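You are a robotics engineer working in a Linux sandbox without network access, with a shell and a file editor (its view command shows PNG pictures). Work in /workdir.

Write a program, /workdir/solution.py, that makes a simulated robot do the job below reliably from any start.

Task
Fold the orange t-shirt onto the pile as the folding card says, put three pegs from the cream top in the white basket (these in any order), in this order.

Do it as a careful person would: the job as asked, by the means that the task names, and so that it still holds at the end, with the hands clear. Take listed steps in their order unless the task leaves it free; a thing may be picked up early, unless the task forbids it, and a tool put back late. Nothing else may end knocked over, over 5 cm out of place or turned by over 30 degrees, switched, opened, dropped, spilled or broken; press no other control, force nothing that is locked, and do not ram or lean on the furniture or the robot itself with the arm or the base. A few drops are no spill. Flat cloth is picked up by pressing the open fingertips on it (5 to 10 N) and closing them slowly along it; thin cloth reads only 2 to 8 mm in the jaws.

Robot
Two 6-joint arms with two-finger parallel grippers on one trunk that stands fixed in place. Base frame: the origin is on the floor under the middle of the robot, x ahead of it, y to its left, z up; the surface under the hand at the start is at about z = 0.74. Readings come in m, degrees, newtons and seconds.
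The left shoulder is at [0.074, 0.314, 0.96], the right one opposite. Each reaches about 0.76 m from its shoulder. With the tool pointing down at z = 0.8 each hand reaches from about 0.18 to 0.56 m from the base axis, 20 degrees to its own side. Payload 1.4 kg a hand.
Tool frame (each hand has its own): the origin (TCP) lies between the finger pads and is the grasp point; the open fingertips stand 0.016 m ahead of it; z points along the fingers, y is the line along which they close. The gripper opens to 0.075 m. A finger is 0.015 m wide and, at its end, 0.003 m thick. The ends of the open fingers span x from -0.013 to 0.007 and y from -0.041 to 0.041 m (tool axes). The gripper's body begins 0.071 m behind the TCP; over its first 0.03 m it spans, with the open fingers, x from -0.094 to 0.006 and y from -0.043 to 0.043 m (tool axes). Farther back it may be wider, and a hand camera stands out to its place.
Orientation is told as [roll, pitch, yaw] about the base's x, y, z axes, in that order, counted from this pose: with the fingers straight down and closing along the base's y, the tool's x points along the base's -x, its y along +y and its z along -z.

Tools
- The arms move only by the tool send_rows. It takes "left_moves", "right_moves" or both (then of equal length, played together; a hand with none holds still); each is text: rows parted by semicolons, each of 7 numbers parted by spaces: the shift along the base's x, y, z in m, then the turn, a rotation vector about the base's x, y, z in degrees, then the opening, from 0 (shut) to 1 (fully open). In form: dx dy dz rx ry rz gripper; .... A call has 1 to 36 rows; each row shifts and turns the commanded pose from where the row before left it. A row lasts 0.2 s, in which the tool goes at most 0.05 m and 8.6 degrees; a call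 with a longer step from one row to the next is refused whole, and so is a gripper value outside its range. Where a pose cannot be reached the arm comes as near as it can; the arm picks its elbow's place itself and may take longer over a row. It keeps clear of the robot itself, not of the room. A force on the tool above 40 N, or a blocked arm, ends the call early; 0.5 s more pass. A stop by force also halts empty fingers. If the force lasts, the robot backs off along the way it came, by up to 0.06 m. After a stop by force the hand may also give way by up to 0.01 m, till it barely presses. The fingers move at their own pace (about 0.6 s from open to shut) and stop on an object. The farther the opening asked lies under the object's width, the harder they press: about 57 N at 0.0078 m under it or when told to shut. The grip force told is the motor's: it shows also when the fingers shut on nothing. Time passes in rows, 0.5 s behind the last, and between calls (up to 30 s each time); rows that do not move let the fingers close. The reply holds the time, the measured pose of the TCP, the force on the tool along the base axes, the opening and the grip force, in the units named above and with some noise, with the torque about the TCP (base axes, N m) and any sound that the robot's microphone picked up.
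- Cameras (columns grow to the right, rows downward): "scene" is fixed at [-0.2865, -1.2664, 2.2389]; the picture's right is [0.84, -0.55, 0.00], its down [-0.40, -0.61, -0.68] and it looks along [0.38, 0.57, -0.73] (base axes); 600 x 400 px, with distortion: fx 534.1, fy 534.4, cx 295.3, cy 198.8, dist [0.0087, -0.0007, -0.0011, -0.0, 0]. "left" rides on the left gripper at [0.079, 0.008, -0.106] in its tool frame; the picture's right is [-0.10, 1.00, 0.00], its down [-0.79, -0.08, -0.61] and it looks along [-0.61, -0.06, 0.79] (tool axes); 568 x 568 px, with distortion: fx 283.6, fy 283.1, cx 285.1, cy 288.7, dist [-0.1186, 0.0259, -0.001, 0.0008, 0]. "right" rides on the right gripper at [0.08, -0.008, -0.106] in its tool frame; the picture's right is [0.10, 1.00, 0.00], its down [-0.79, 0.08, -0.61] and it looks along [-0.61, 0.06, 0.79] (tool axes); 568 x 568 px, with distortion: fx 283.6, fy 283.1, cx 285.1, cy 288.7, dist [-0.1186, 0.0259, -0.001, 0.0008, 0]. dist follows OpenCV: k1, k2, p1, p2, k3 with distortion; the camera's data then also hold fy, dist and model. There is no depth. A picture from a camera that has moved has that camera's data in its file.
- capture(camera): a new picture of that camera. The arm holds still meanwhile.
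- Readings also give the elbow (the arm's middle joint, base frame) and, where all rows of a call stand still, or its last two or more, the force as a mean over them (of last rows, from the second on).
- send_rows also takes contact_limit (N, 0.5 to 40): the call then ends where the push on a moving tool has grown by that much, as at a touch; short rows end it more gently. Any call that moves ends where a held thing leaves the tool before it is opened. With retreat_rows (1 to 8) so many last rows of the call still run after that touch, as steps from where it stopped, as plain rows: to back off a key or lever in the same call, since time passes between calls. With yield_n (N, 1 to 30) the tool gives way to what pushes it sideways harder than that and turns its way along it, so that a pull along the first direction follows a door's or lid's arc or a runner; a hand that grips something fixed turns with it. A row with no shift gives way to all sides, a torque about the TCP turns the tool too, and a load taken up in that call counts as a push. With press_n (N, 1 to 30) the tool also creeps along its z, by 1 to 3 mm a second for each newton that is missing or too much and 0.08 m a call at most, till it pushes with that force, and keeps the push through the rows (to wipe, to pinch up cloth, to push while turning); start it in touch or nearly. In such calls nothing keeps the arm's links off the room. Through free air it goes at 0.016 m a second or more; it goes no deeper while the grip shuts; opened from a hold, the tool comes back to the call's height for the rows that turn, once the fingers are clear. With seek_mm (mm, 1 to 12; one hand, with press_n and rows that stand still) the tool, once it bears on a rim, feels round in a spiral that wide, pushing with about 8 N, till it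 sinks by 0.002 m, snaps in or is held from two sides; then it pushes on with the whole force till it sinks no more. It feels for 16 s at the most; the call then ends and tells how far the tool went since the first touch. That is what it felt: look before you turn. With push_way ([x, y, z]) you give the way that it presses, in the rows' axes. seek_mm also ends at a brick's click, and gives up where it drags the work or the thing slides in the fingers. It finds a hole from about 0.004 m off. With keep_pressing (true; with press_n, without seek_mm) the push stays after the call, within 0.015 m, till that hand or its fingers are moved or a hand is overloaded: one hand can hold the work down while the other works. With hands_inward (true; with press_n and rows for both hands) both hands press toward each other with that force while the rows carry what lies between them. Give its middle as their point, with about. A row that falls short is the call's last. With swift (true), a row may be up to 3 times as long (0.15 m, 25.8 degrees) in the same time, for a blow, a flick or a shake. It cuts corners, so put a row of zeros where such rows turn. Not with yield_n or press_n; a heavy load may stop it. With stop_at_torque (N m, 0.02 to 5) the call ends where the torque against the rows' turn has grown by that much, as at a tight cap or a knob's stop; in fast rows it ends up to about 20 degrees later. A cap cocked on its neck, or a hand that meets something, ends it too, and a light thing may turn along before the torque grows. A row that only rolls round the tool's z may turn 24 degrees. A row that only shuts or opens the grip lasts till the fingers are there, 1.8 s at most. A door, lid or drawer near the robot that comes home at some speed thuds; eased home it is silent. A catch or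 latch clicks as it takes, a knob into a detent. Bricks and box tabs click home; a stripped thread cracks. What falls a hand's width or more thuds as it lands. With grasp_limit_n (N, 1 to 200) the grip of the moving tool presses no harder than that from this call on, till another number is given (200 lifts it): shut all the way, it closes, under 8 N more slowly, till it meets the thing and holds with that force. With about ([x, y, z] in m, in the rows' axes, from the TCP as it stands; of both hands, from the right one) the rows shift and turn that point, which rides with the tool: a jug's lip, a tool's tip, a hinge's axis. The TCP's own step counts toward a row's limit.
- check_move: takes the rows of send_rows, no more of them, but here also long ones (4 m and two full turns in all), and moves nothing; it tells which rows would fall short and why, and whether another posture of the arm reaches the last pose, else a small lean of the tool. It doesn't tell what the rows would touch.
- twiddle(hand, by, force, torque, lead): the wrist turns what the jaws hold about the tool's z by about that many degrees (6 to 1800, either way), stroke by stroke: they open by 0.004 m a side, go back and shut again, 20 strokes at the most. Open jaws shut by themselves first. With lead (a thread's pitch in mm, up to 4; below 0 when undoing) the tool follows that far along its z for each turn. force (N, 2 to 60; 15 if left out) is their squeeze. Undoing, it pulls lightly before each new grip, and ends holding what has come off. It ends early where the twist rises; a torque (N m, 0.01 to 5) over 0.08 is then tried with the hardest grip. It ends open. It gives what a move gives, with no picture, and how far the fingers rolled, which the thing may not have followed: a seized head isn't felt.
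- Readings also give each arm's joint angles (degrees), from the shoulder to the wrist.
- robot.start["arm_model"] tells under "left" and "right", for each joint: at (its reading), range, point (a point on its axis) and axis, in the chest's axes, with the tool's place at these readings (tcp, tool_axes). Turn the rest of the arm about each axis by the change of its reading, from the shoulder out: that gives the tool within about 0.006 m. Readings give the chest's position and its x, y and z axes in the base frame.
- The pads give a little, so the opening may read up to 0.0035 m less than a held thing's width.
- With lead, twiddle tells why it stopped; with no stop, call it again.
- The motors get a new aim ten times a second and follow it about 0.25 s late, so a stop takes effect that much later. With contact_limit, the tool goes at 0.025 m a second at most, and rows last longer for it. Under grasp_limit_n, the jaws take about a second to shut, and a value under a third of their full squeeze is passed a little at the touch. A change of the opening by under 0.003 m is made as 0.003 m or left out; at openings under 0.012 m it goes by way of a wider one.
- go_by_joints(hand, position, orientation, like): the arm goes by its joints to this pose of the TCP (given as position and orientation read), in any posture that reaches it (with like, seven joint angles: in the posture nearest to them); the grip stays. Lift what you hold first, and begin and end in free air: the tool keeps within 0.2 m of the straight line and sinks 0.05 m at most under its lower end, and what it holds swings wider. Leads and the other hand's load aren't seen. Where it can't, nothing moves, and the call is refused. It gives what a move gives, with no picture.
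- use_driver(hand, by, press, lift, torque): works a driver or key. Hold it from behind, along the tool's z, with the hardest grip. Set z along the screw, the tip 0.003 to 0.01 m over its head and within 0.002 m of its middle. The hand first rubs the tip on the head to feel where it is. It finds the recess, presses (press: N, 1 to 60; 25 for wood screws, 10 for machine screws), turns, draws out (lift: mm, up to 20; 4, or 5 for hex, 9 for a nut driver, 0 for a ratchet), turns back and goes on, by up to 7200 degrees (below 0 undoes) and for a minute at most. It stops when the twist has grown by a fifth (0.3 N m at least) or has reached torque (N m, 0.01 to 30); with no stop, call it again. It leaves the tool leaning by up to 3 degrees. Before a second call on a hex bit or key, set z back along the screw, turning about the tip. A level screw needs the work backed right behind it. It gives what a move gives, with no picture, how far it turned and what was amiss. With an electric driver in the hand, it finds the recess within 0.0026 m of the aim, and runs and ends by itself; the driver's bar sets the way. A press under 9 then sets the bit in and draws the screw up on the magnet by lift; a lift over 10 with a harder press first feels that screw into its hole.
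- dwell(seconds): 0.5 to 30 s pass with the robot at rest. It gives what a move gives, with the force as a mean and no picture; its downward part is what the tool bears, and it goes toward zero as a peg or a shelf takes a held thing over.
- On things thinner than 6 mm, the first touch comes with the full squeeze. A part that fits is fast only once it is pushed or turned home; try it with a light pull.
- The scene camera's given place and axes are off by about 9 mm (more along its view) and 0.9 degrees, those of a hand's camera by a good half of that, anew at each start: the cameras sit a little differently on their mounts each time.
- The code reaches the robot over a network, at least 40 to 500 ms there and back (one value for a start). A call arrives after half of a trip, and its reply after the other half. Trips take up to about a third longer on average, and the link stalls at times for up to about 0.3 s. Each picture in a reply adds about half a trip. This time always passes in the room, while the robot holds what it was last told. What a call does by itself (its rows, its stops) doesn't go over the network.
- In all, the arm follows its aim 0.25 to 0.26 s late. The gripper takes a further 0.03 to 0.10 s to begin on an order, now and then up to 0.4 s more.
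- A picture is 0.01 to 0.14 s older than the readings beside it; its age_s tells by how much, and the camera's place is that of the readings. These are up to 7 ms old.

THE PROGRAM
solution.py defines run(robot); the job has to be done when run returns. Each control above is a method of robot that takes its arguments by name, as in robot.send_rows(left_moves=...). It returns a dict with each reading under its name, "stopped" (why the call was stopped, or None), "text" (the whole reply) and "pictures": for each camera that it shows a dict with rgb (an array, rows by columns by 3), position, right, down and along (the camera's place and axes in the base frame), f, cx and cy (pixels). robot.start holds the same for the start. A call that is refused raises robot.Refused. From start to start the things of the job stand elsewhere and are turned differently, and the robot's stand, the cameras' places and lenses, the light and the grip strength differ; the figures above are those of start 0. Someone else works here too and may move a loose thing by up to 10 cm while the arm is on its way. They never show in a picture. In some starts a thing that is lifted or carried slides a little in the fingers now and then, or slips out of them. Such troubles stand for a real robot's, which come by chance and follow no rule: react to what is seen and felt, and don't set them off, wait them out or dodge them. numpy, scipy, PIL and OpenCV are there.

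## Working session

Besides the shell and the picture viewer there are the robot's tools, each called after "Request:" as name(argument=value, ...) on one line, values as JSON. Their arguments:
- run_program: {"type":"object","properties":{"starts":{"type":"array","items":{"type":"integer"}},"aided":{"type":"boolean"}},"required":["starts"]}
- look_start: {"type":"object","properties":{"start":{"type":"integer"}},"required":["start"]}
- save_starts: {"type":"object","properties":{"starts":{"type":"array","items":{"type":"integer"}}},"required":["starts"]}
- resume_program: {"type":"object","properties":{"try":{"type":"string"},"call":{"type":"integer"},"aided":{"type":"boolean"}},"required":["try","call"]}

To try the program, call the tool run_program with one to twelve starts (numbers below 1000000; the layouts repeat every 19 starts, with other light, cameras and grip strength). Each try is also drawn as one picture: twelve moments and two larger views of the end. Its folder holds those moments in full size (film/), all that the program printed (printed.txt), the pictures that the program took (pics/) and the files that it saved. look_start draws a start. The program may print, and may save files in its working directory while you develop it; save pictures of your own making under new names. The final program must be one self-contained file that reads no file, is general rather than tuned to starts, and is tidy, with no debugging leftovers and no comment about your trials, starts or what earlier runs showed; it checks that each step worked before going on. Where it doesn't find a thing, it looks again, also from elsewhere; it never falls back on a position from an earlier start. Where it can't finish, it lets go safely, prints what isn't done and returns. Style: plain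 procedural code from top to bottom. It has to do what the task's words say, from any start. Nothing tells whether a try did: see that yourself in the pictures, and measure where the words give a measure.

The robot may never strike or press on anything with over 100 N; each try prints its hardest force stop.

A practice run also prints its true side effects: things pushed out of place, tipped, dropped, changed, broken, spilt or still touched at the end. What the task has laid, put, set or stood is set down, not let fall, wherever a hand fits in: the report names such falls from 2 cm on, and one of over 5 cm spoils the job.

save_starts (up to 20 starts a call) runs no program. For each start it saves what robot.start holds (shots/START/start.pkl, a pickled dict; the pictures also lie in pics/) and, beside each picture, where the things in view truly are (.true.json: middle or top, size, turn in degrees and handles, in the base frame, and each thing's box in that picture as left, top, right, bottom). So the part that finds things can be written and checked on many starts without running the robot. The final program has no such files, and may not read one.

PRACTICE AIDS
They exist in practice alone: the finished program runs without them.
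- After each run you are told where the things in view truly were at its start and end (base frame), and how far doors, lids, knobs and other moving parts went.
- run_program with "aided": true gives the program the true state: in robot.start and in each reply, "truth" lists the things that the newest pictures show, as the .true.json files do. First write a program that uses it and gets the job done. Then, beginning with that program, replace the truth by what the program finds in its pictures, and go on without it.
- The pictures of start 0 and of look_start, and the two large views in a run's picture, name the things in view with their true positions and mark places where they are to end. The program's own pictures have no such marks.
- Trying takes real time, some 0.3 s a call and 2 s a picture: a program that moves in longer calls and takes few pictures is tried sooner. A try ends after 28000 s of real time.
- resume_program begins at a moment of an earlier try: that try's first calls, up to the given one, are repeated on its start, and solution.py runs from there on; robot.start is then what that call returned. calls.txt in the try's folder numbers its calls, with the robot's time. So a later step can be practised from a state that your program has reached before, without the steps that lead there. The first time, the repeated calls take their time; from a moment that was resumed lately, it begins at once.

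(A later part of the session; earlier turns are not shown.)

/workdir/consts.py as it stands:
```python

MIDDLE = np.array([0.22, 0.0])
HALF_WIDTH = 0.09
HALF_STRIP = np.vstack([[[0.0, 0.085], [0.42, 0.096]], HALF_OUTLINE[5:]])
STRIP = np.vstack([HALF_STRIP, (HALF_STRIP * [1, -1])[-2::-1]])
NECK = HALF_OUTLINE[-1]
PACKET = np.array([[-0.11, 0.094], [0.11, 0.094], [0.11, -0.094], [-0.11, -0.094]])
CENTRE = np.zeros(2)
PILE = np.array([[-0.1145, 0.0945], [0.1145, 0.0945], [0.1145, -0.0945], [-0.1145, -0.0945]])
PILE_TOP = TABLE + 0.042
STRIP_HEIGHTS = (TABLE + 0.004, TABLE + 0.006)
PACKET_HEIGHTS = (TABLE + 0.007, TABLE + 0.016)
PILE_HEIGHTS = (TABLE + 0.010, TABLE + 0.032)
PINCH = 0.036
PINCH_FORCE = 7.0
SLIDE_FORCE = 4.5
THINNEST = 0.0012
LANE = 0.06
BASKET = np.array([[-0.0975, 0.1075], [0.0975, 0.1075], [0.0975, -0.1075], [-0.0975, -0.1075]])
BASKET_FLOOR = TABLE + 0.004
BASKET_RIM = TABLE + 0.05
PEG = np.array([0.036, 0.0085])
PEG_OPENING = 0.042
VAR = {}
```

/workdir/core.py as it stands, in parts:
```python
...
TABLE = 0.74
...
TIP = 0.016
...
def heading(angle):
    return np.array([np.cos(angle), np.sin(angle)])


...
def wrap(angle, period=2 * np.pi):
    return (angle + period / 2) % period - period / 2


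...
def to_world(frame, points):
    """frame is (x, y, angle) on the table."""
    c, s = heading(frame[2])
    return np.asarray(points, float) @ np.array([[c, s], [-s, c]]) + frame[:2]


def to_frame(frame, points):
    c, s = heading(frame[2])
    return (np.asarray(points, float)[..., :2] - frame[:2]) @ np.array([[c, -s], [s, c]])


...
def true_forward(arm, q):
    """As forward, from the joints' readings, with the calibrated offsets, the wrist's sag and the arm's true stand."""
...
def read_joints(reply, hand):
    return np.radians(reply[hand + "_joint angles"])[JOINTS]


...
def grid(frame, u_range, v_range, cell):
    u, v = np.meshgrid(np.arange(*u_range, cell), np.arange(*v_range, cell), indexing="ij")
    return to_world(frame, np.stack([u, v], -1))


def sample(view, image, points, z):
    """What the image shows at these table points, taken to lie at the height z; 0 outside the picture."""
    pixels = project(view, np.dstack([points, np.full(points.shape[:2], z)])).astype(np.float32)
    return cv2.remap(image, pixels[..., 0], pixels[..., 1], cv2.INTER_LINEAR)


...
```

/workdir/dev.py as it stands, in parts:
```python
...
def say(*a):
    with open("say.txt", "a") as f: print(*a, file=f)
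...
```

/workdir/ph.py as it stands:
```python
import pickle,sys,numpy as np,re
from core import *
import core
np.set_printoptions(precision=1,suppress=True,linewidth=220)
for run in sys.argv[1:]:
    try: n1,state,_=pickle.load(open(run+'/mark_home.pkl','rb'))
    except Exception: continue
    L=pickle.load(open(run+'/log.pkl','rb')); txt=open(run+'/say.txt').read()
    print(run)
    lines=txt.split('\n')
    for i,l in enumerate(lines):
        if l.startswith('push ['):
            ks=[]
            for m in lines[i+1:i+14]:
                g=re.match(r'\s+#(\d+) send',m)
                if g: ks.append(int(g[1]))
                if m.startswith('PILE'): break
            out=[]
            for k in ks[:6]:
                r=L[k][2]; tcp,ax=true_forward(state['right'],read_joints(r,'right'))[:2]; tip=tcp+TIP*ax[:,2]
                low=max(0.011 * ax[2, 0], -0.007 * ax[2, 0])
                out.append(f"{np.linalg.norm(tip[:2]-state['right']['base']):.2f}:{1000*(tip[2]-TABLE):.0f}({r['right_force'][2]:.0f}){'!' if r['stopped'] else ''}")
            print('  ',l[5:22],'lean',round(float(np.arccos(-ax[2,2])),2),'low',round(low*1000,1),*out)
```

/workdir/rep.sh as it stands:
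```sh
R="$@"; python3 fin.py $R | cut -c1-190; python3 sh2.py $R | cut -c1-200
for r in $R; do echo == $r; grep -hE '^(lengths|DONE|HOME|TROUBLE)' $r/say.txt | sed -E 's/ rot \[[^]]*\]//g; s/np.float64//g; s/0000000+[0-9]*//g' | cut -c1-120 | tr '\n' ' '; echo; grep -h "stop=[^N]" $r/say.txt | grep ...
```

View /workdir/v/a.png

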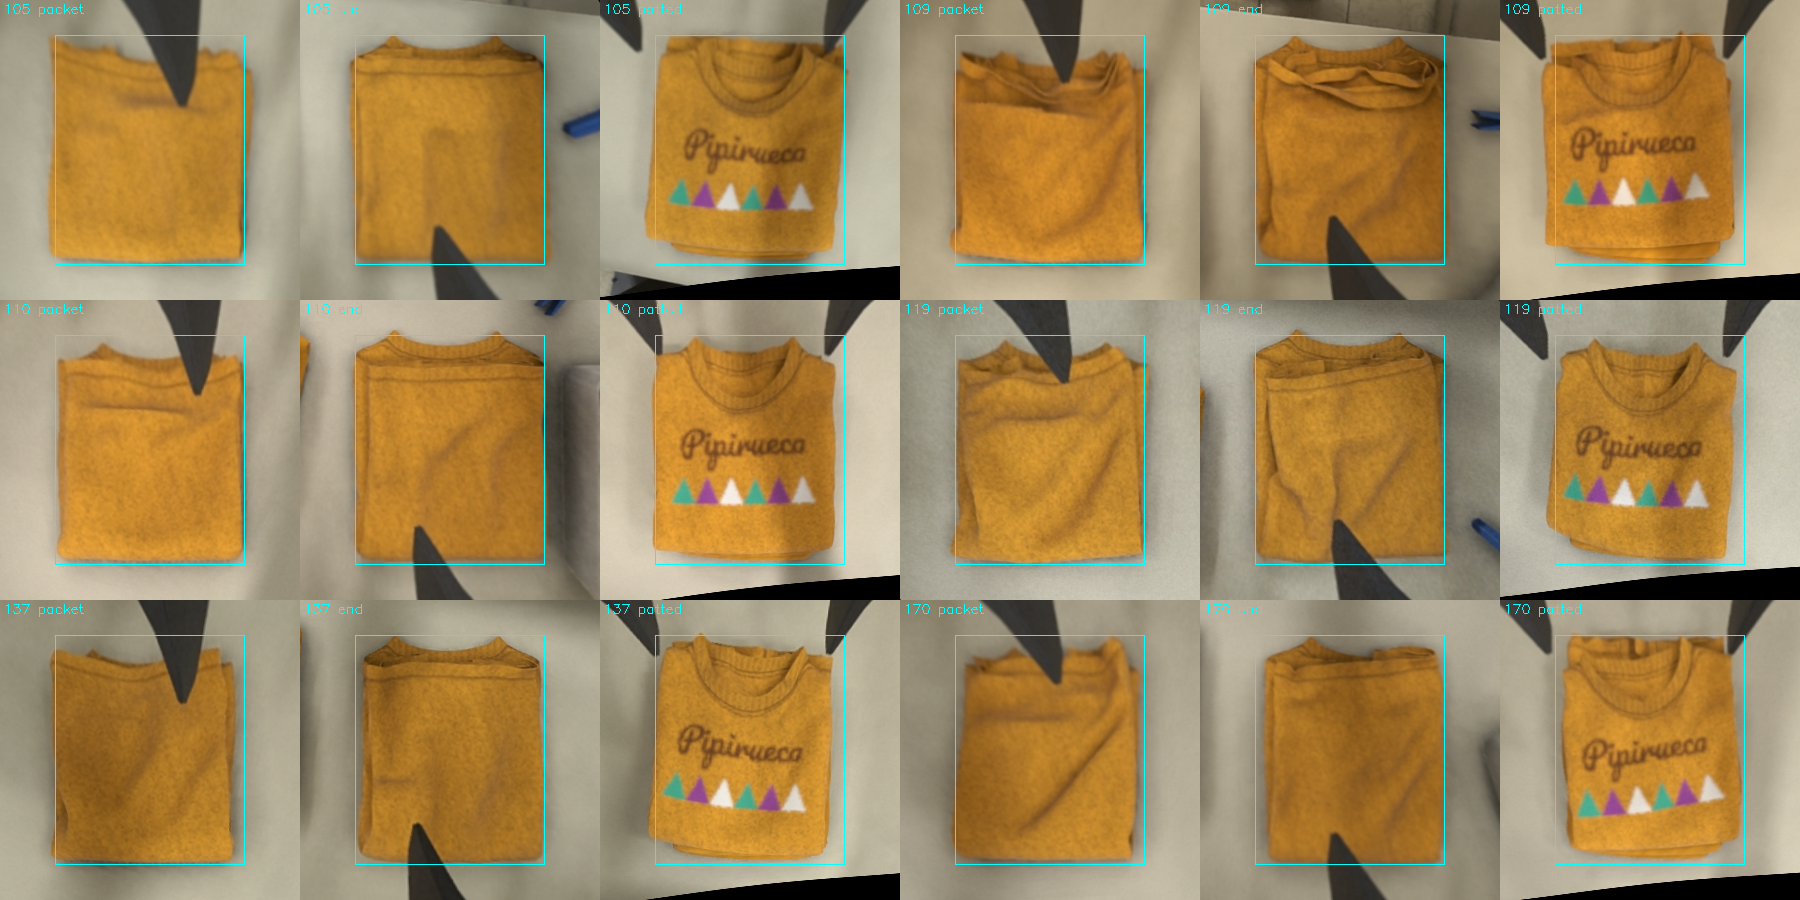

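```bash
cd /workdir && python3 ph.py runs/031_*; for r in 119 137 170 110; do echo == $r; awk '/^ROUND/{f=1} f' runs/031_start$r/say.txt | sed -E 's/ rot \[[^]]*\]//g; s/np.float64//g; s/array//g; s/ wall=[0-9]+//; s/; the commanded[^|]*//' | grep -E "^(resting|felt|set down|basket seen|peg held|ROUND|TROUBLE)" | cut -c1-170; done
```

```text
runs/031_start105
   [ 0.1285 -0.082 ] lean 0.29 low 3.2 0.37:100(2) 0.36:15(2) 0.36:8(-2) 0.35:9(-2) 0.35:8(-2) 0.36:96(-2)
   [0.128  0.0663] [ lean 0.3 low 3.3 0.32:96(-1) 0.32:14(2) 0.32:8(-3) 0.33:5(-2) 0.35:5(-2) 0.34:100(-1)
   [0.1263 0.2073] [ lean 0.64 low 4.2 0.31:98(-1) 0.30:14(2) 0.33:7(4) 0.34:6(0)! 0.35:6(11) 0.40:6(2)
runs/031_start109
   [0.1272 0.0884] [ lean 0.29 low 3.1 0.42:100(1) 0.41:16(2) 0.41:7(-1) 0.39:6(-1) 0.39:6(-2) 0.39:95(-2)
   [0.1308 0.0197] [ lean 0.29 low 3.1 0.39:95(-0) 0.39:17(1) 0.39:10(0) 0.40:5(0)! 0.40:5(2) 0.43:5(1)
   [ 0.1363 -0.0332] lean 0.66 low 4.3 0.42:93(-1) 0.41:13(1) 0.43:7(2) 0.47:9(1) 0.51:9(2) 0.49:96(-2)
runs/031_start110
   [0.1311 0.0935] [ lean 0.3 low 3.2 0.42:100(-0) 0.42:16(1) 0.41:8(-1) 0.37:7(1) 0.36:7(-3) 0.36:97(-3)
   [0.1322 0.1237] [ lean 0.29 low 3.1 0.35:99(1) 0.34:13(1) 0.34:7(-2) 0.34:6(-3) 0.35:5(0)! 0.35:5(2)
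   [0.1385 0.095 ] [ lean 0.67 low 4.3 0.33:98(-1) 0.33:14(2) 0.35:6(5) 0.38:8(2) 0.42:8(2) 0.40:101(-2)
runs/031_start119
   [0.124 0.009] [[0 lean 0.29 low 3.1 0.40:100(2) 0.40:15(1) 0.39:7(-2) 0.37:9(-3) 0.37:10(-2) 0.37:98(-2)
   [0.1252 0.0079] [ lean 0.3 low 3.2 0.36:98(2) 0.36:12(1) 0.36:8(-1) 0.36:5(-2) 0.38:5(0) 0.38:98(-1)
   [0.1257 0.0717] [ lean 0.67 low 4.3 0.35:97(0) 0.35:13(2) 0.36:5(3) 0.39:7(3) 0.42:7(2) 0.41:101(-1)
runs/031_start137
   [ 0.1135 -0.2063] lean 0.29 low 3.2 0.45:100(-1) 0.44:13(1) 0.43:5(-2) 0.41:6(-2) 0.40:8(-2) 0.42:96(-1)
   [ 0.1203 -0.0099] lean 0.29 low 3.1 0.39:100(0) 0.39:14(2) 0.37:5(-2) 0.36:9(-2) 0.34:9(-2) 0.35:96(-2)
runs/031_start170
   [ 0.1331 -0.0462] lean 0.29 low 3.1 0.43:102(-0) 0.43:13(0) 0.42:8(-1) 0.40:7(-2) 0.38:7(-2) 0.39:100(-1)
   [ 0.1288 -0.0453] lean 0.29 low 3.2 0.39:100(2) 0.38:13(1) 0.38:8(-1) 0.38:8(-2) 0.39:7(-1) 0.39:95(-2)
   [ 0.1251 -0.0117] lean 0.3 low 3.2 0.37:95(-2) 0.37:14(1) 0.38:9(2) 0.39:5(6) 0.42:7(1) 0.41:96(-1)
== 119
ROUND 0 [0.744  0.244  1.5708] 0.68738997 [([0.4468, 0.4397, 2.8251]), ([0.45  , 0.1478, 0.9857]), ([ 0.2453, -0.6044, -2.9501])] 3
felt False [4.804  1.7321 2.4143]
peg held 0.0132 29.1 l [0.4 0.  0.2]
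resting left 0.23208917248585392 (([0.72 , 0.244, 0.753]), 'drop', 5, 'tilt', 11, 'lean', 49, 'yaw', -5)
basket seen [0.768  0.244  1.5708] 0.3667723 [24.  0.  0.]
felt False [18.9335 -0.6218 45.5036]
felt False [15.4671 -1.2512 44.7768]
felt False [15.6092 -2.1364 44.1477]
set down [15.4661 -2.1213 43.7315]
felt True [ 2.1381 -1.6828 -0.2604]
peg held 0.0135 30.8 l [-2.1  0.9  9.3]
resting left 0.40835122117199885 (([0.708 , 0.196 , 0.7572]), 'drop', 8, 'tilt', 7, 'lean', 46, 'yaw', -9)
basket seen [0.768  0.22   1.8326] 0.3126992 [ 24.     -24.     261.7994]
resting left 0.6957746674789013 (([0.7239, 0.2455, 0.7656]), 'drop', 17, 'tilt', 14, 'lean', 51, 'yaw', 18)
basket seen [0.776  0.244  1.5708] 0.40962124 [   8.       24.     -261.7994]
resting left 0.7539760398061778 (([0.74  , 0.244 , 0.7681]), 'drop', 20, 'tilt', 18, 'lean', 55, 'yaw', -4)
basket seen [0.776  0.236  1.6581] 0.30257773 [ 0.     -8.     87.2665]
felt True [ 6.6302 -0.373   2.8701]
set down [ 5.2739 -0.2074 -3.1971]
felt False [ 2.1269 -1.9776  2.5743]
peg held 0.0162 29.4 r [-0.   0.1 -0. ]
resting right 0.030000000000000675 (([0.3   , 0.    , 0.7411]), 'drop', 1, 'tilt', 0, 'lean', 1, 'yaw', 51)
felt False [6.2508 2.6456 0.9554]
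set down [3.2401 4.9521 1.6831]
felt False [ 0.169  -1.6045 -0.9956]
peg held 0.0141 28.4 l [ 0.3  0.7 -0. ]
resting left 0.7191029002032622 (([0.74  , 0.244 , 0.7669]), 'drop', 18, 'tilt', 18, 'lean', 55, 'yaw', -4)
basket seen [0.776  0.236  1.6581] 0.32798314 [ 0.     -8.     87.2665]
felt True [ 6.6682 -0.7269  4.8347]
set down [ 5.2834 -0.5582 -1.582 ]
ROUND 1 [0.752  0.244  1.5708] 0.63738817 [] 0
== 137
ROUND 0 [0.648  0.372  2.8798] 0.81693447 [([ 0.5111, -0.6003,  1.9232]), ([0.4085, 0.5626, 2.3996]), ([0.3406, 0.4371, 1.0987])] 3
felt True [1.6543 2.3752 1.5254]
peg held 0.014 29.9 l [-0.4  1.5 11.9]
resting left 0.03150000000000036 (([0.6364, 0.3751, 0.749 ]), 'drop', 1, 'tilt', 0, 'lean', 34, 'yaw', 7)
basket seen [0.68  0.38  1.309] 0.46611586 [   32.         8.     -1570.7963]
resting left 0.04050000000000036 (([0.6568, 0.3862, 0.749 ]), 'drop', 1, 'tilt', 0, 'lean', 34, 'yaw', 8)
basket seen [0.688 0.38  1.309] 0.37781784 [8. 0. 0.]
felt True [5.9176 1.3153 1.7386]
set down [6.2145 1.7548 2.7623]
felt False [ 0.4313 -0.0205 -0.2502]
peg held 0.014 26.7 l [-2.7  0.6 -0.3]
resting left 0.2629444428312174 (([0.6576, 0.4357, 0.7477]), 'drop', 1, 'tilt', 14, 'lean', 34, 'yaw', 13)
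basket seen [0.648 0.388 1.309] 0.44912896 [-32.   8.   0.]
resting left 0.13679074569516836 (([0.6225, 0.4321, 0.7477]), 'drop', 1, 'tilt', 4, 'lean', 26, 'yaw', 13)
basket seen [0.656 0.388 1.309] 0.54661816 [8. 0. 0.]
felt True [8.5928 0.9248 4.437 ]
set down [8.9444 1.3248 5.8651]
felt False [ 5.9815 -2.8081  9.5791]
peg held 0.0 0.1 r [-0.2 -0.3  0. ]
TROUBLE the fingers missed a peg Traceback (most recent call last):
ROUND 1 [0.648  0.38   2.8798] 0.8027513 [([ 0.5108, -0.5816,  2.0249]), ([ 0.6646,  0.3803, -2.9942]), ([ 0.6331,  0.4271, -2.9178])] 1
felt False [ 1.9889 -1.0765 10.4382]
peg held 0.0119 26.1 r [-0.2 -0.3  0. ]
resting right 0.030000000000000082 (([0.3   , 0.    , 0.7438]), 'drop', 1, 'tilt', 0, 'lean', 24, 'yaw', 51)
felt False [6.2516 6.6114 2.0883]
set down [6.2516 6.6114 2.0883]
felt False [ 2.8632 -3.7486  1.6275]
peg held 0.014 28.3 l [-0.5  0.2 -0. ]
resting left 0.1526581275265742 (([0.6008, 0.343 , 0.7471]), 'drop', 1, 'tilt', 4, 'lean', 20, 'yaw', -18)
basket seen [0.648  0.372  2.8798] 0.47303438 [ 0. -8.  0.]
felt True [ 7.4736 -1.9269  2.429 ]
set down [ 7.3173 -0.9812  3.2853]
ROUND 2 [0.64   0.372  2.8798] 0.7776165 [([0.6178, 0.337 , 2.8215]), ([ 0.6631,  0.3801, -2.9935]), ([ 0.6326,  0.427 , -2.9156])] 0
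== 170
ROUND 0 [0.44   0.332  2.0071] 0.82299775 [([0.4169, 0.5383, 0.9363]), ([0.226 , 0.4286, 2.3249]), ([ 0.2193, -0.5677,  2.9265])] 3
felt False [ 0.4312 -3.6143 16.5332]
felt False [ 0.2483 -2.2879  4.7867]
peg held 0.014 28.9 l [ 0.1 -0.1  0.1]
resting left 0.040500000000000286 (([0.4182, 0.3219, 0.749 ]), 'drop', 1, 'tilt', 0, 'lean', 34, 'yaw', 3)
basket seen [0.44   0.332  2.0071] 0.59385026 [0. 0. 0.]
felt False [12.3027  2.013   0.6749]
set down [12.2622  2.6635  0.6826]
felt False [-2.4179 -0.3617  4.1728]
peg held 0.0138 28.6 l [-0.1  0.6  0.3]
resting left 0.18450000000000014 (([0.4625, 0.369 , 0.7496]), 'drop', 1, 'tilt', 0, 'lean', 40, 'yaw', -59)
basket seen [0.448  0.348  0.4363] 0.38422 [    8.        16.     -1570.7963]
felt False [3.81   2.0775 2.9415]
set down [3.6871 2.7903 2.9493]
felt False [ 2.8429 -1.935   2.0458]
peg held 0.0132 27.5 r [-0.3 -0.3  0. ]
resting right 0.03000000000000147 (([0.3   , 0.    , 0.7418]), 'drop', 1, 'tilt', 0, 'lean', 6, 'yaw', 51)
felt False [6.6231 3.5998 2.1556]
set down [6.6231 3.5998 2.1556]
felt False [ 5.6196 -5.7945  1.7486]
peg held 0.014 28.7 l [-0.3  1.3 -0.4]
resting left 0.4488233710750779 (([0.4291, 0.3269, 0.759 ]), 'drop', 15, 'tilt', 0, 'lean', 1, 'yaw', 4)
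basket seen [0.448  0.332  2.0071] 0.540644 [8. 0. 0.]
felt False [4.167  1.5903 1.1006]
set down [4.2147 0.9349 1.093 ]
ROUND 1 [0.44   0.332  2.0071] 0.8196502 [] 0
== 110
ROUND 0 [0.432  0.22   1.7453] 0.7113802 [([0.3413, 0.3944, 2.3271]), ([ 0.2324, -0.6183,  2.1459]), ([0.256 , 0.105 , 2.5012])] 3
felt False [4.8904 0.3528 4.6081]
peg held 0.0134 31.5 l [-0.4 -0.   0.1]
resting left 0.030000000000000845 (([0.432 , 0.22  , 0.7471]), 'drop', 1, 'tilt', 0, 'lean', 11, 'yaw', -12)
basket seen [0.44   0.212  1.6581] 0.48219395 [  8.      -8.     -87.2665]
felt False [ 4.6632 -0.2588  3.6863]
set down [ 4.6632 -0.2588  3.6863]
felt False [ 0.3881 -0.0089  0.9022]
peg held 0.0145 27.4 l [-0.3  0.3  0.1]
resting left 0.1080000000000386 (([0.4028, 0.1783, 0.745 ]), 'drop', 1, 'tilt', 0, 'lean', 0, 'yaw', -20)
basket seen [0.44   0.212  1.6581] 0.5713232 [  8.      -8.     -87.2665]
felt False [ 2.372  -0.0612  1.0435]
set down [2.4768 0.2392 1.0453]
felt False [ 0.0123 -4.2144  6.8247]
peg held 0.0132 31.6 r [-0.5  0.3  0.1]
resting right 0.030000000000002473 (([0.3  , 0.   , 0.742]), 'drop', 1, 'tilt', 0, 'lean', 5, 'yaw', 51)
felt False [ 6.8965 -0.1869  4.7933]
set down [ 6.1006 -0.0966  4.8971]
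felt False [ 3.6928 -5.0562  1.2326]
peg held 0.0139 29.2 l [ 0.3  0.8 -0. ]
resting left 0.15300000000001537 (([0.4612, 0.2617, 0.7452]), 'drop', 1, 'tilt', 0, 'lean', 1, 'yaw', -5)
basket seen [0.448  0.22   1.5708] 0.45446932 [  16.        0.     -174.5329]
felt True [4.0482 0.2264 0.6199]
set down [5.0542 0.8314 2.3803]
ROUND 1 [0.44   0.212  1.6581] 0.73280364 [([0.4691, 0.2652, 3.0669]), ([0.4329, 0.2219, 2.922 ]), ([0.4028, 0.1785, 2.7984])] 0
```

```bash
cd /workdir && awk '/^peg grasp right/{f=1} /^resting right/{f=0} f' runs/031_start137/say.txt | sed -E 's/np.float64//g; s/array//g; s/ wall=[0-9]+//; s/; the commanded[^|]*//; s/the force on the tool changed by as much as was asked/touch/' | grep -v -E "^(  File|    |<run)" | cut -c1-170; python3 - <<'E'
import pickle,numpy as np
from core import *
np.set_printoptions(precision=3,suppress=True,linewidth=200)
S=pickle.load(open('runs/031_start137/shots.pkl','rb'))
V=[v for t,v in S if t=='peg' and v['name']=='right']
cv2.imwrite('v/a.png',np.hstack([cv2.resize(v['rgb'],(400,400)) for v in V[:4]])[:,:,::-1])
L=pickle.load(open('runs/031_start137/log.pkl','rb')); n,st,_=pickle.load(open('runs/031_start137/mark_home.pkl','rb'))
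for k,(a,kw,r) in enumerate(L):
    if k>n and 'right_moves' in kw and 'grasp_limit_n' in kw:
        tcp,ax=true_forward(st['right'],read_joints(r,'right'))[:2]; print(k,tcp+TIP*ax[:,2],'y.z',ax[2,1],'x.z',ax[2,0],np.array(r['right_joint angles']))
E
```

```text
peg grasp right [ 0.5111 -0.6003  1.9232] 1.395
  #188 send_rows [] t=330.0 stop=None | r [0.5207, -0.6086, 0.8595] F[-5.1, 2.3, 0.3] w0.0418 0.1
peg seen [ 0.513  -0.6041  1.9469] [ 1.8763 -3.7688 23.6863]
peg grasp right [ 0.513  -0.6041  1.9469] 1.395
  #190 send_rows [] t=332.2 stop=None | r [0.5216, -0.6106, 0.8305] F[-0.6, 0.5, 1.9] w0.0418 0.0
  #191 send_rows [] t=333.2 stop=None | r [0.5203, -0.6102, 0.7893] F[-0.3, 0.3, 0.7] w0.0418 0.2
peg seen [ 0.521  -0.61    1.9945] [ 8.0398 -5.9329 47.5817]
  #193 send_rows [] t=334.3 stop=None | r [0.528, -0.6157, 0.7822] F[-4.9, 3.2, 0.7] w0.0418 0.1
  #194 send_rows [] t=335.1 stop=None | r [0.5331, -0.6192, 0.7794] F[-4.6, 4.2, 0.7] w0.0418 0.0
  #195 send_rows ['contact_limit'] t=337.8 stop=stopped in row 10 (right hand): touch| r [0.5372, -0.6218, 0.7667] F[-0.2, 1.3, 1.6] w0.0418 0.0
felt False [ 5.9815 -2.8081  9.5791]
  #196 send_rows ['grasp_limit_n'] t=339.9 stop=None | r [0.5371, -0.6222, 0.7669] F[1.4, 0.2, 0.3] w0.0 0.1
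peg held 0.0 0.1 r [-0.2 -0.3  0. ] rot [ 0.1 -0.  -0.1]
TROUBLE the fingers missed a peg Traceback (most recent call last):

  #197 send_rows [] t=341.2 stop=None | l [0.2825, 0.3326, 0.9976] F[1.1, -0.3, -0.1] w0.045 0.1
  #198 send_rows [] t=342.0 stop=None | l [0.2824, 0.3326, 0.9976] F[0.4, -0.6, 0.5] w0.0371 0.2
  #199 send_rows [] t=343.2 stop=None | r [0.5372, -0.622, 0.7669] F[0.9, -0.6, 1.0] w0.0382 0.1
  #200 send_rows [] t=344.6 stop=None | r [0.5402, -0.623, 0.8657] F[-0.5, 1.2, -0.7] w0.0382 0.1
  #201 send_rows [] t=347.5 stop=None | l [0.2913, 0.3877, 1.0156] F[-1.8, -2.0, -3.1] w0.0749 0.0 | r [0.298, -0.375, 1.0119] F[1.5, -1.0, 1.9] w0.0749 0.1
  #204 send_rows [] t=350.2 stop=None | l [0.4372, 0.4667, 0.984] F[-6.2, -1.4, -2.5] w0.0749 0.0 | r [0.4488, -0.4535, 0.9792] F[-6.1, 3.1, -2.8] w0.0749 0.1
  #207 send_rows [] t=352.6 stop=None | l [0.5807, 0.387, 0.9119] F[-1.6, 0.9, 1.7] w0.0749 0.1
ROUND 1 [0.648  0.38   2.8798] 0.8027513 [([ 0.5108, -0.5816,  2.0249]), ([ 0.6646,  0.3803, -2.9942]), ([ 0.6331,  0.4271, -2.9178])] 1
  #209 send_rows [] t=355.9 stop=None | l [0.2831, 0.3306, 0.9986] F[2.9, 2.6, 2.5] w0.0749 0.1 | r [0.2895, -0.3156, 0.9905] F[2.8, -1.0, 2.1] w0.0749 0.1
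  #210 send_rows [] t=356.8 stop=None | l [0.2831, 0.3302, 0.9985] F[1.5, 2.0, 1.0] w0.0749 0.0
peg grasp right [ 0.5108 -0.5816  2.0249] 2.446464482122672
  #211 send_rows [] t=361.9 stop=None | r [0.511, -0.5852, 0.8582] F[-6.3, 4.8, -0.6] w0.0421 0.1
peg seen [ 0.5151 -0.5889  2.026 ] [ 4.2048 -7.3175  1.0505]
peg grasp right [ 0.5151 -0.5889  2.026 ] 2.389965550924636
  #213 send_rows [] t=365.9 stop=None | r [0.5278, -0.5971, 0.831] F[-3.7, 1.1, 2.2] w0.0421 0.1
  #214 send_rows [] t=366.9 stop=None | r [0.5265, -0.5972, 0.7909] F[-0.2, -0.8, 1.8] w0.0421 0.0
peg seen [ 0.5173 -0.593   2.0425] [ 2.2292 -4.0532 16.4901]
  #216 send_rows [] t=368.1 stop=None | r [0.5314, -0.6039, 0.7816] F[-3.7, 2.6, 0.2] w0.0421 0.1
  #217 send_rows [] t=368.9 stop=None | r [0.5298, -0.6032, 0.7746] F[1.0, -0.6, 1.1] w0.0421 0.0
  #218 send_rows ['contact_limit'] t=371.4 stop=stopped in row 10 (right hand): touch| r [0.533, -0.605, 0.7649] F[0.1, 1.1, 2.0] w0.0421 0.1
felt False [ 1.9889 -1.0765 10.4382]
  #219 send_rows ['grasp_limit_n'] t=373.4 stop=None | r [0.5327, -0.6055, 0.765] F[-0.7, 1.0, 0.3] w0.0119 26.1
peg held 0.0119 26.1 r [-0.2 -0.3  0. ] rot [ 0.1 -0.   0. ]
  #220 send_rows [] t=374.8 stop=None | r [0.5393, -0.6094, 0.8596] F[0.2, -0.3, -1.3] w0.0119 25.4
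196 [ 0.532 -0.627  0.755] y.z -0.011620115405394225 x.z -0.6571470695236655 [-33.9  54.1   0.   84.3  -2.   91.9   5.7]
219 [ 0.526 -0.608  0.754] y.z 0.00024663831004354724 x.z -0.4038832751620286 [-33.6  63.5   0.   58.2  32.1  88.3   3.1]
```

View /workdir/v/a.png

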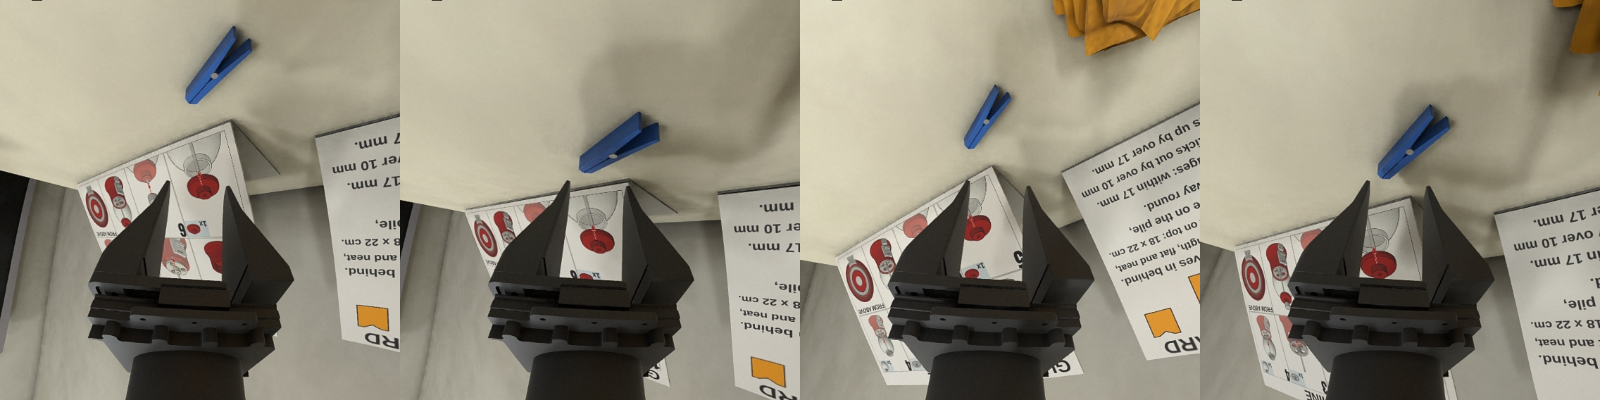

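```bash
cd /workdir && cat > bk.py <<'E'
import pickle,sys,glob,os,numpy as np
exec(open('core.py').read()); exec(open('consts.py').read()); exec(open('see.py').read())
np.set_printoptions(precision=0,suppress=True,linewidth=250)
def find2(views, votes_in, outline, angles, levels, apart_from=None, cell=0.008):
    origin = np.array([-0.2, -1.3, 0.0])
    points = grid(origin, (0, 1.5), (0, 2.4), cell)
    votes = np.clip(sum(np.min([sample(view, image, points, z) for z in levels], 0) for view in views for image in [votes_in(view)]), -1, 1)
    if apart_from is not None:
        cv2.fillPoly(votes, [np.round((apart_from - origin[:2])[:, ::-1] / cell).astype(np.int32)], -1.0)
    middle, best = (outline.min(0) + outline.max(0)) / 2, (-np.inf, None)
    for angle in np.radians(angles):
        shape = np.zeros((85, 85), np.float32)
        corners = to_world(np.array([0, 0, angle]), outline - middle) / cell + 42
        cv2.fillPoly(shape, [np.round(corners[:, ::-1]).astype(np.int32)], 1.0)
        rim = cv2.dilate(shape, np.ones((7, 7), np.uint8)) - shape
        score = cv2.matchTemplate(votes, shape - rim, cv2.TM_CCORR) / (shape.sum() + rim.sum())
        i, j = np.unravel_index(score.argmax(), score.shape)
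        if score[i, j] > best[0]:
            centre = origin[:2] + (np.array([i, j]) + 42) * cell
            best = (score[i, j], np.r_[centre - middle[0] * heading(angle), angle])
    return best[1], best[0]
ALL={}
for run in sys.argv[1:]:
    if 'ROUND' not in open(run+'/say.txt').read(): continue
    L=pickle.load(open(run+'/log.pkl','rb')); st=pickle.load(open(run+'/mark_survey.pkl','rb'))[1]; S=pickle.load(open(run+'/shots.pkl','rb'))
    Bs=[t for _,_,r in L for t in r.get('truth',[]) if 'basket' in t['name']]; B=Bs[0]; c=np.array((B.get('centre') or B['top'])[:2])
    mine=to_world(st['first'],to_frame(st['true0'],c)); yaw=np.radians(B['yaw'])+st['first'][2]-st['true0'][2]
    cards = to_world(np.r_[to_world(st["first"], MIDDLE), 0], [[-2, -0.1], [2, -0.1], [2, -2], [-2, -2]])
    R=[v for t,v in S if t=='pegs'][:5]; C=[v for t,v in S if t=='basket'][:1]; A=[v for t,v in S if t=='around']
    out=[]
    for name,lv in (('old',[BASKET_RIM]),('new',[BASKET_RIM,TABLE+.012])):
        for k,V in enumerate((A,R,C,R[-1:]+C)):
            f,s=find2(V,white_votes,BASKET,range(0,180,5),lv,cards); e=np.r_[1000*(f[:2]-mine),np.degrees(wrap(f[2]-yaw,np.pi))]
            out.append(f"{e}{s:.2f}"); ALL.setdefault((name,k),[]).append(np.hypot(*e[:2]))
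        out.append('|')
    print(run[5:],int(run.split('start')[1])%19,*out)
print({k:(round(np.mean(v)),round(np.max(v))) for k,v in ALL.items()})
E
python3 bk.py runs/026_* runs/030_* runs/031_* | cut -c1-250
```

```text
026_start25 6 [-5.  6. -3.]0.79 [-5.  6. -3.]0.84 [-5.  6.  2.]0.49 [-5.  6.  2.]0.67 | [3. 6. 2.]0.76 [3. 6. 2.]0.78 [-5.  6.  2.]0.45 [3. 6. 2.]0.64 |
026_start30 11 [ -4. -12.  -2.]0.74 [ 4. -4. -2.]0.73 [  4. -12.  -2.]0.53 [  4. -12.  -2.]0.69 | [ 4. -4.  3.]0.65 [ 4. -4. -2.]0.65 [  4. -12.  -2.]0.46 [ 12. -12.  -2.]0.62 |
026_start46 8 [-5. -2.  3.]0.76 [-5. -2.  3.]0.77 [-5. -2. -2.]0.51 [ 3. -2. -2.]0.64 | [-5. -2.  3.]0.73 [-5. -2.  3.]0.73 [-5. -2.  3.]0.45 [ 3. -2.  3.]0.60 |
026_start70 13 [-3. -0. -0.]0.76 [ 5. -0.  5.]0.77 [ 5. -0. -0.]0.50 [ 5. -0. -0.]0.67 | [ 5. -0. -0.]0.70 [ 5. -0.  5.]0.72 [ 5. -0.  5.]0.48 [ 5. -0. -0.]0.66 |
026_start71 14 [-2.  2. -2.]0.82 [-10.   2.  -2.]0.82 [-2. -6. -2.]0.55 [-2. -6. -7.]0.71 | [ 6.  2. -7.]0.74 [-2. -6. -7.]0.76 [-2. -6. -2.]0.53 [-2. -6. -7.]0.70 |
030_start100 5 [-17.  -2. -81.]0.71 [-25.  14.  89.]0.68 [ 7. 14. 89.]0.33 [-1. 14. 89.]0.68 | [ 7. 14. -1.]0.77 [15. 14. 89.]0.80 [55. 14. 44.]0.23 [15. 14. 89.]0.67 |
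030_start77 1 [-14.  -8.  -2.]0.64 [ 2.  0. -2.]0.61 [10.  0. -2.]0.40 [10.  8. -2.]0.56 | [ 2.  0. -2.]0.49 [18. 16. 83.]0.55 [18.  0. -2.]0.35 [10.  8. -2.]0.53 |
030_start83 7 [-2.  4.  1.]0.75 [-2.  4.  1.]0.83 [-2.  4.  1.]0.55 [-2.  4.  1.]0.80 | [-2.  4.  1.]0.70 [-2.  4.  1.]0.75 [-2.  4.  1.]0.52 [-2.  4.  1.]0.76 |
030_start85 9 [-18.  -0.  86.]0.71 [-10.  -0. -89.]0.79 [ -2.  -0. -89.]0.28 [ -2.  -0. -89.]0.68 | [-2.  8.  1.]0.73 [ 6. -0.  1.]0.78 [ 14.   8. -89.]0.20 [ 14.   8. -89.]0.58 |
030_start88 12 [ -5. -17.  -9.]0.69 [ 3. -1. -9.]0.68 [-5. 15. 86.]0.20 [-5. 15. -9.]0.53 | [ 3. -9. -9.]0.53 [19.  7. 81.]0.61 [  35. -609.  -59.]0.17 [ 3.  7. -9.]0.41 |
031_start105 10 [-15.   3.  90.]0.74 [-15.   3.  90.]0.79 [  9. -29.  50.]0.24 [-7.  3. 90.]0.64 | [ 1.  3. -0.]0.71 [ 1.  3. -0.]0.76 [  33. -485.   40.]0.16 [ 1.  3. -0.]0.54 |
031_start109 14 [-9. -3. -1.]0.84 [-17. -11.  -1.]0.82 [ -9. -19.  -6.]0.59 [ -9. -11.  -1.]0.74 | [-1. -3. -6.]0.76 [ -9. -11.  -6.]0.77 [ -1. -11.  -6.]0.57 [ -9. -11.  -6.]0.72 |
031_start110 15 [-9. 14. -0.]0.74 [-9.  6.  5.]0.71 [-1. -2. -0.]0.48 [-1. -2. -0.]0.65 | [-1. 14. -0.]0.71 [-1.  6. -0.]0.69 [-1. -2. -0.]0.48 [-1. -2. -0.]0.65 |
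031_start119 5 [-27.  -3. -81.]0.72 [-27.  13.  89.]0.69 [-3. 13. 89.]0.37 [-11.  13.  89.]0.68 | [-3. 13. -1.]0.75 [13. 13. 89.]0.78 [  5.  13. -86.]0.24 [ 5. 13. 89.]0.65 |
031_start137 4 [-9. -6. -7.]0.77 [ -9. -14.  -2.]0.82 [23. -6. 88.]0.47 [ -1. -14.  -2.]0.67 | [-1.  2. -2.]0.65 [-1. -6. -2.]0.68 [ 39. -14.  88.]0.40 [ -1. -14.  -2.]0.57 |
031_start170 18 [-6.  2. -0.]0.81 [-6.  2. -0.]0.82 [-6.  2. -0.]0.59 [ 2.  2. -0.]0.75 | [ 2. 10. 90.]0.77 [ 2.  2. -0.]0.79 [-6.  2. -0.]0.52 [ 2.  2. -0.]0.71 |
{('old', 0): (12, 27), ('old', 1): (11, 30), ('old', 2): (11, 30), ('old', 3): (9, 17), ('new', 0): (7, 16), ('new', 1): (10, 24), ('new', 2): (81, 610), ('new', 3): (9, 20)}
```

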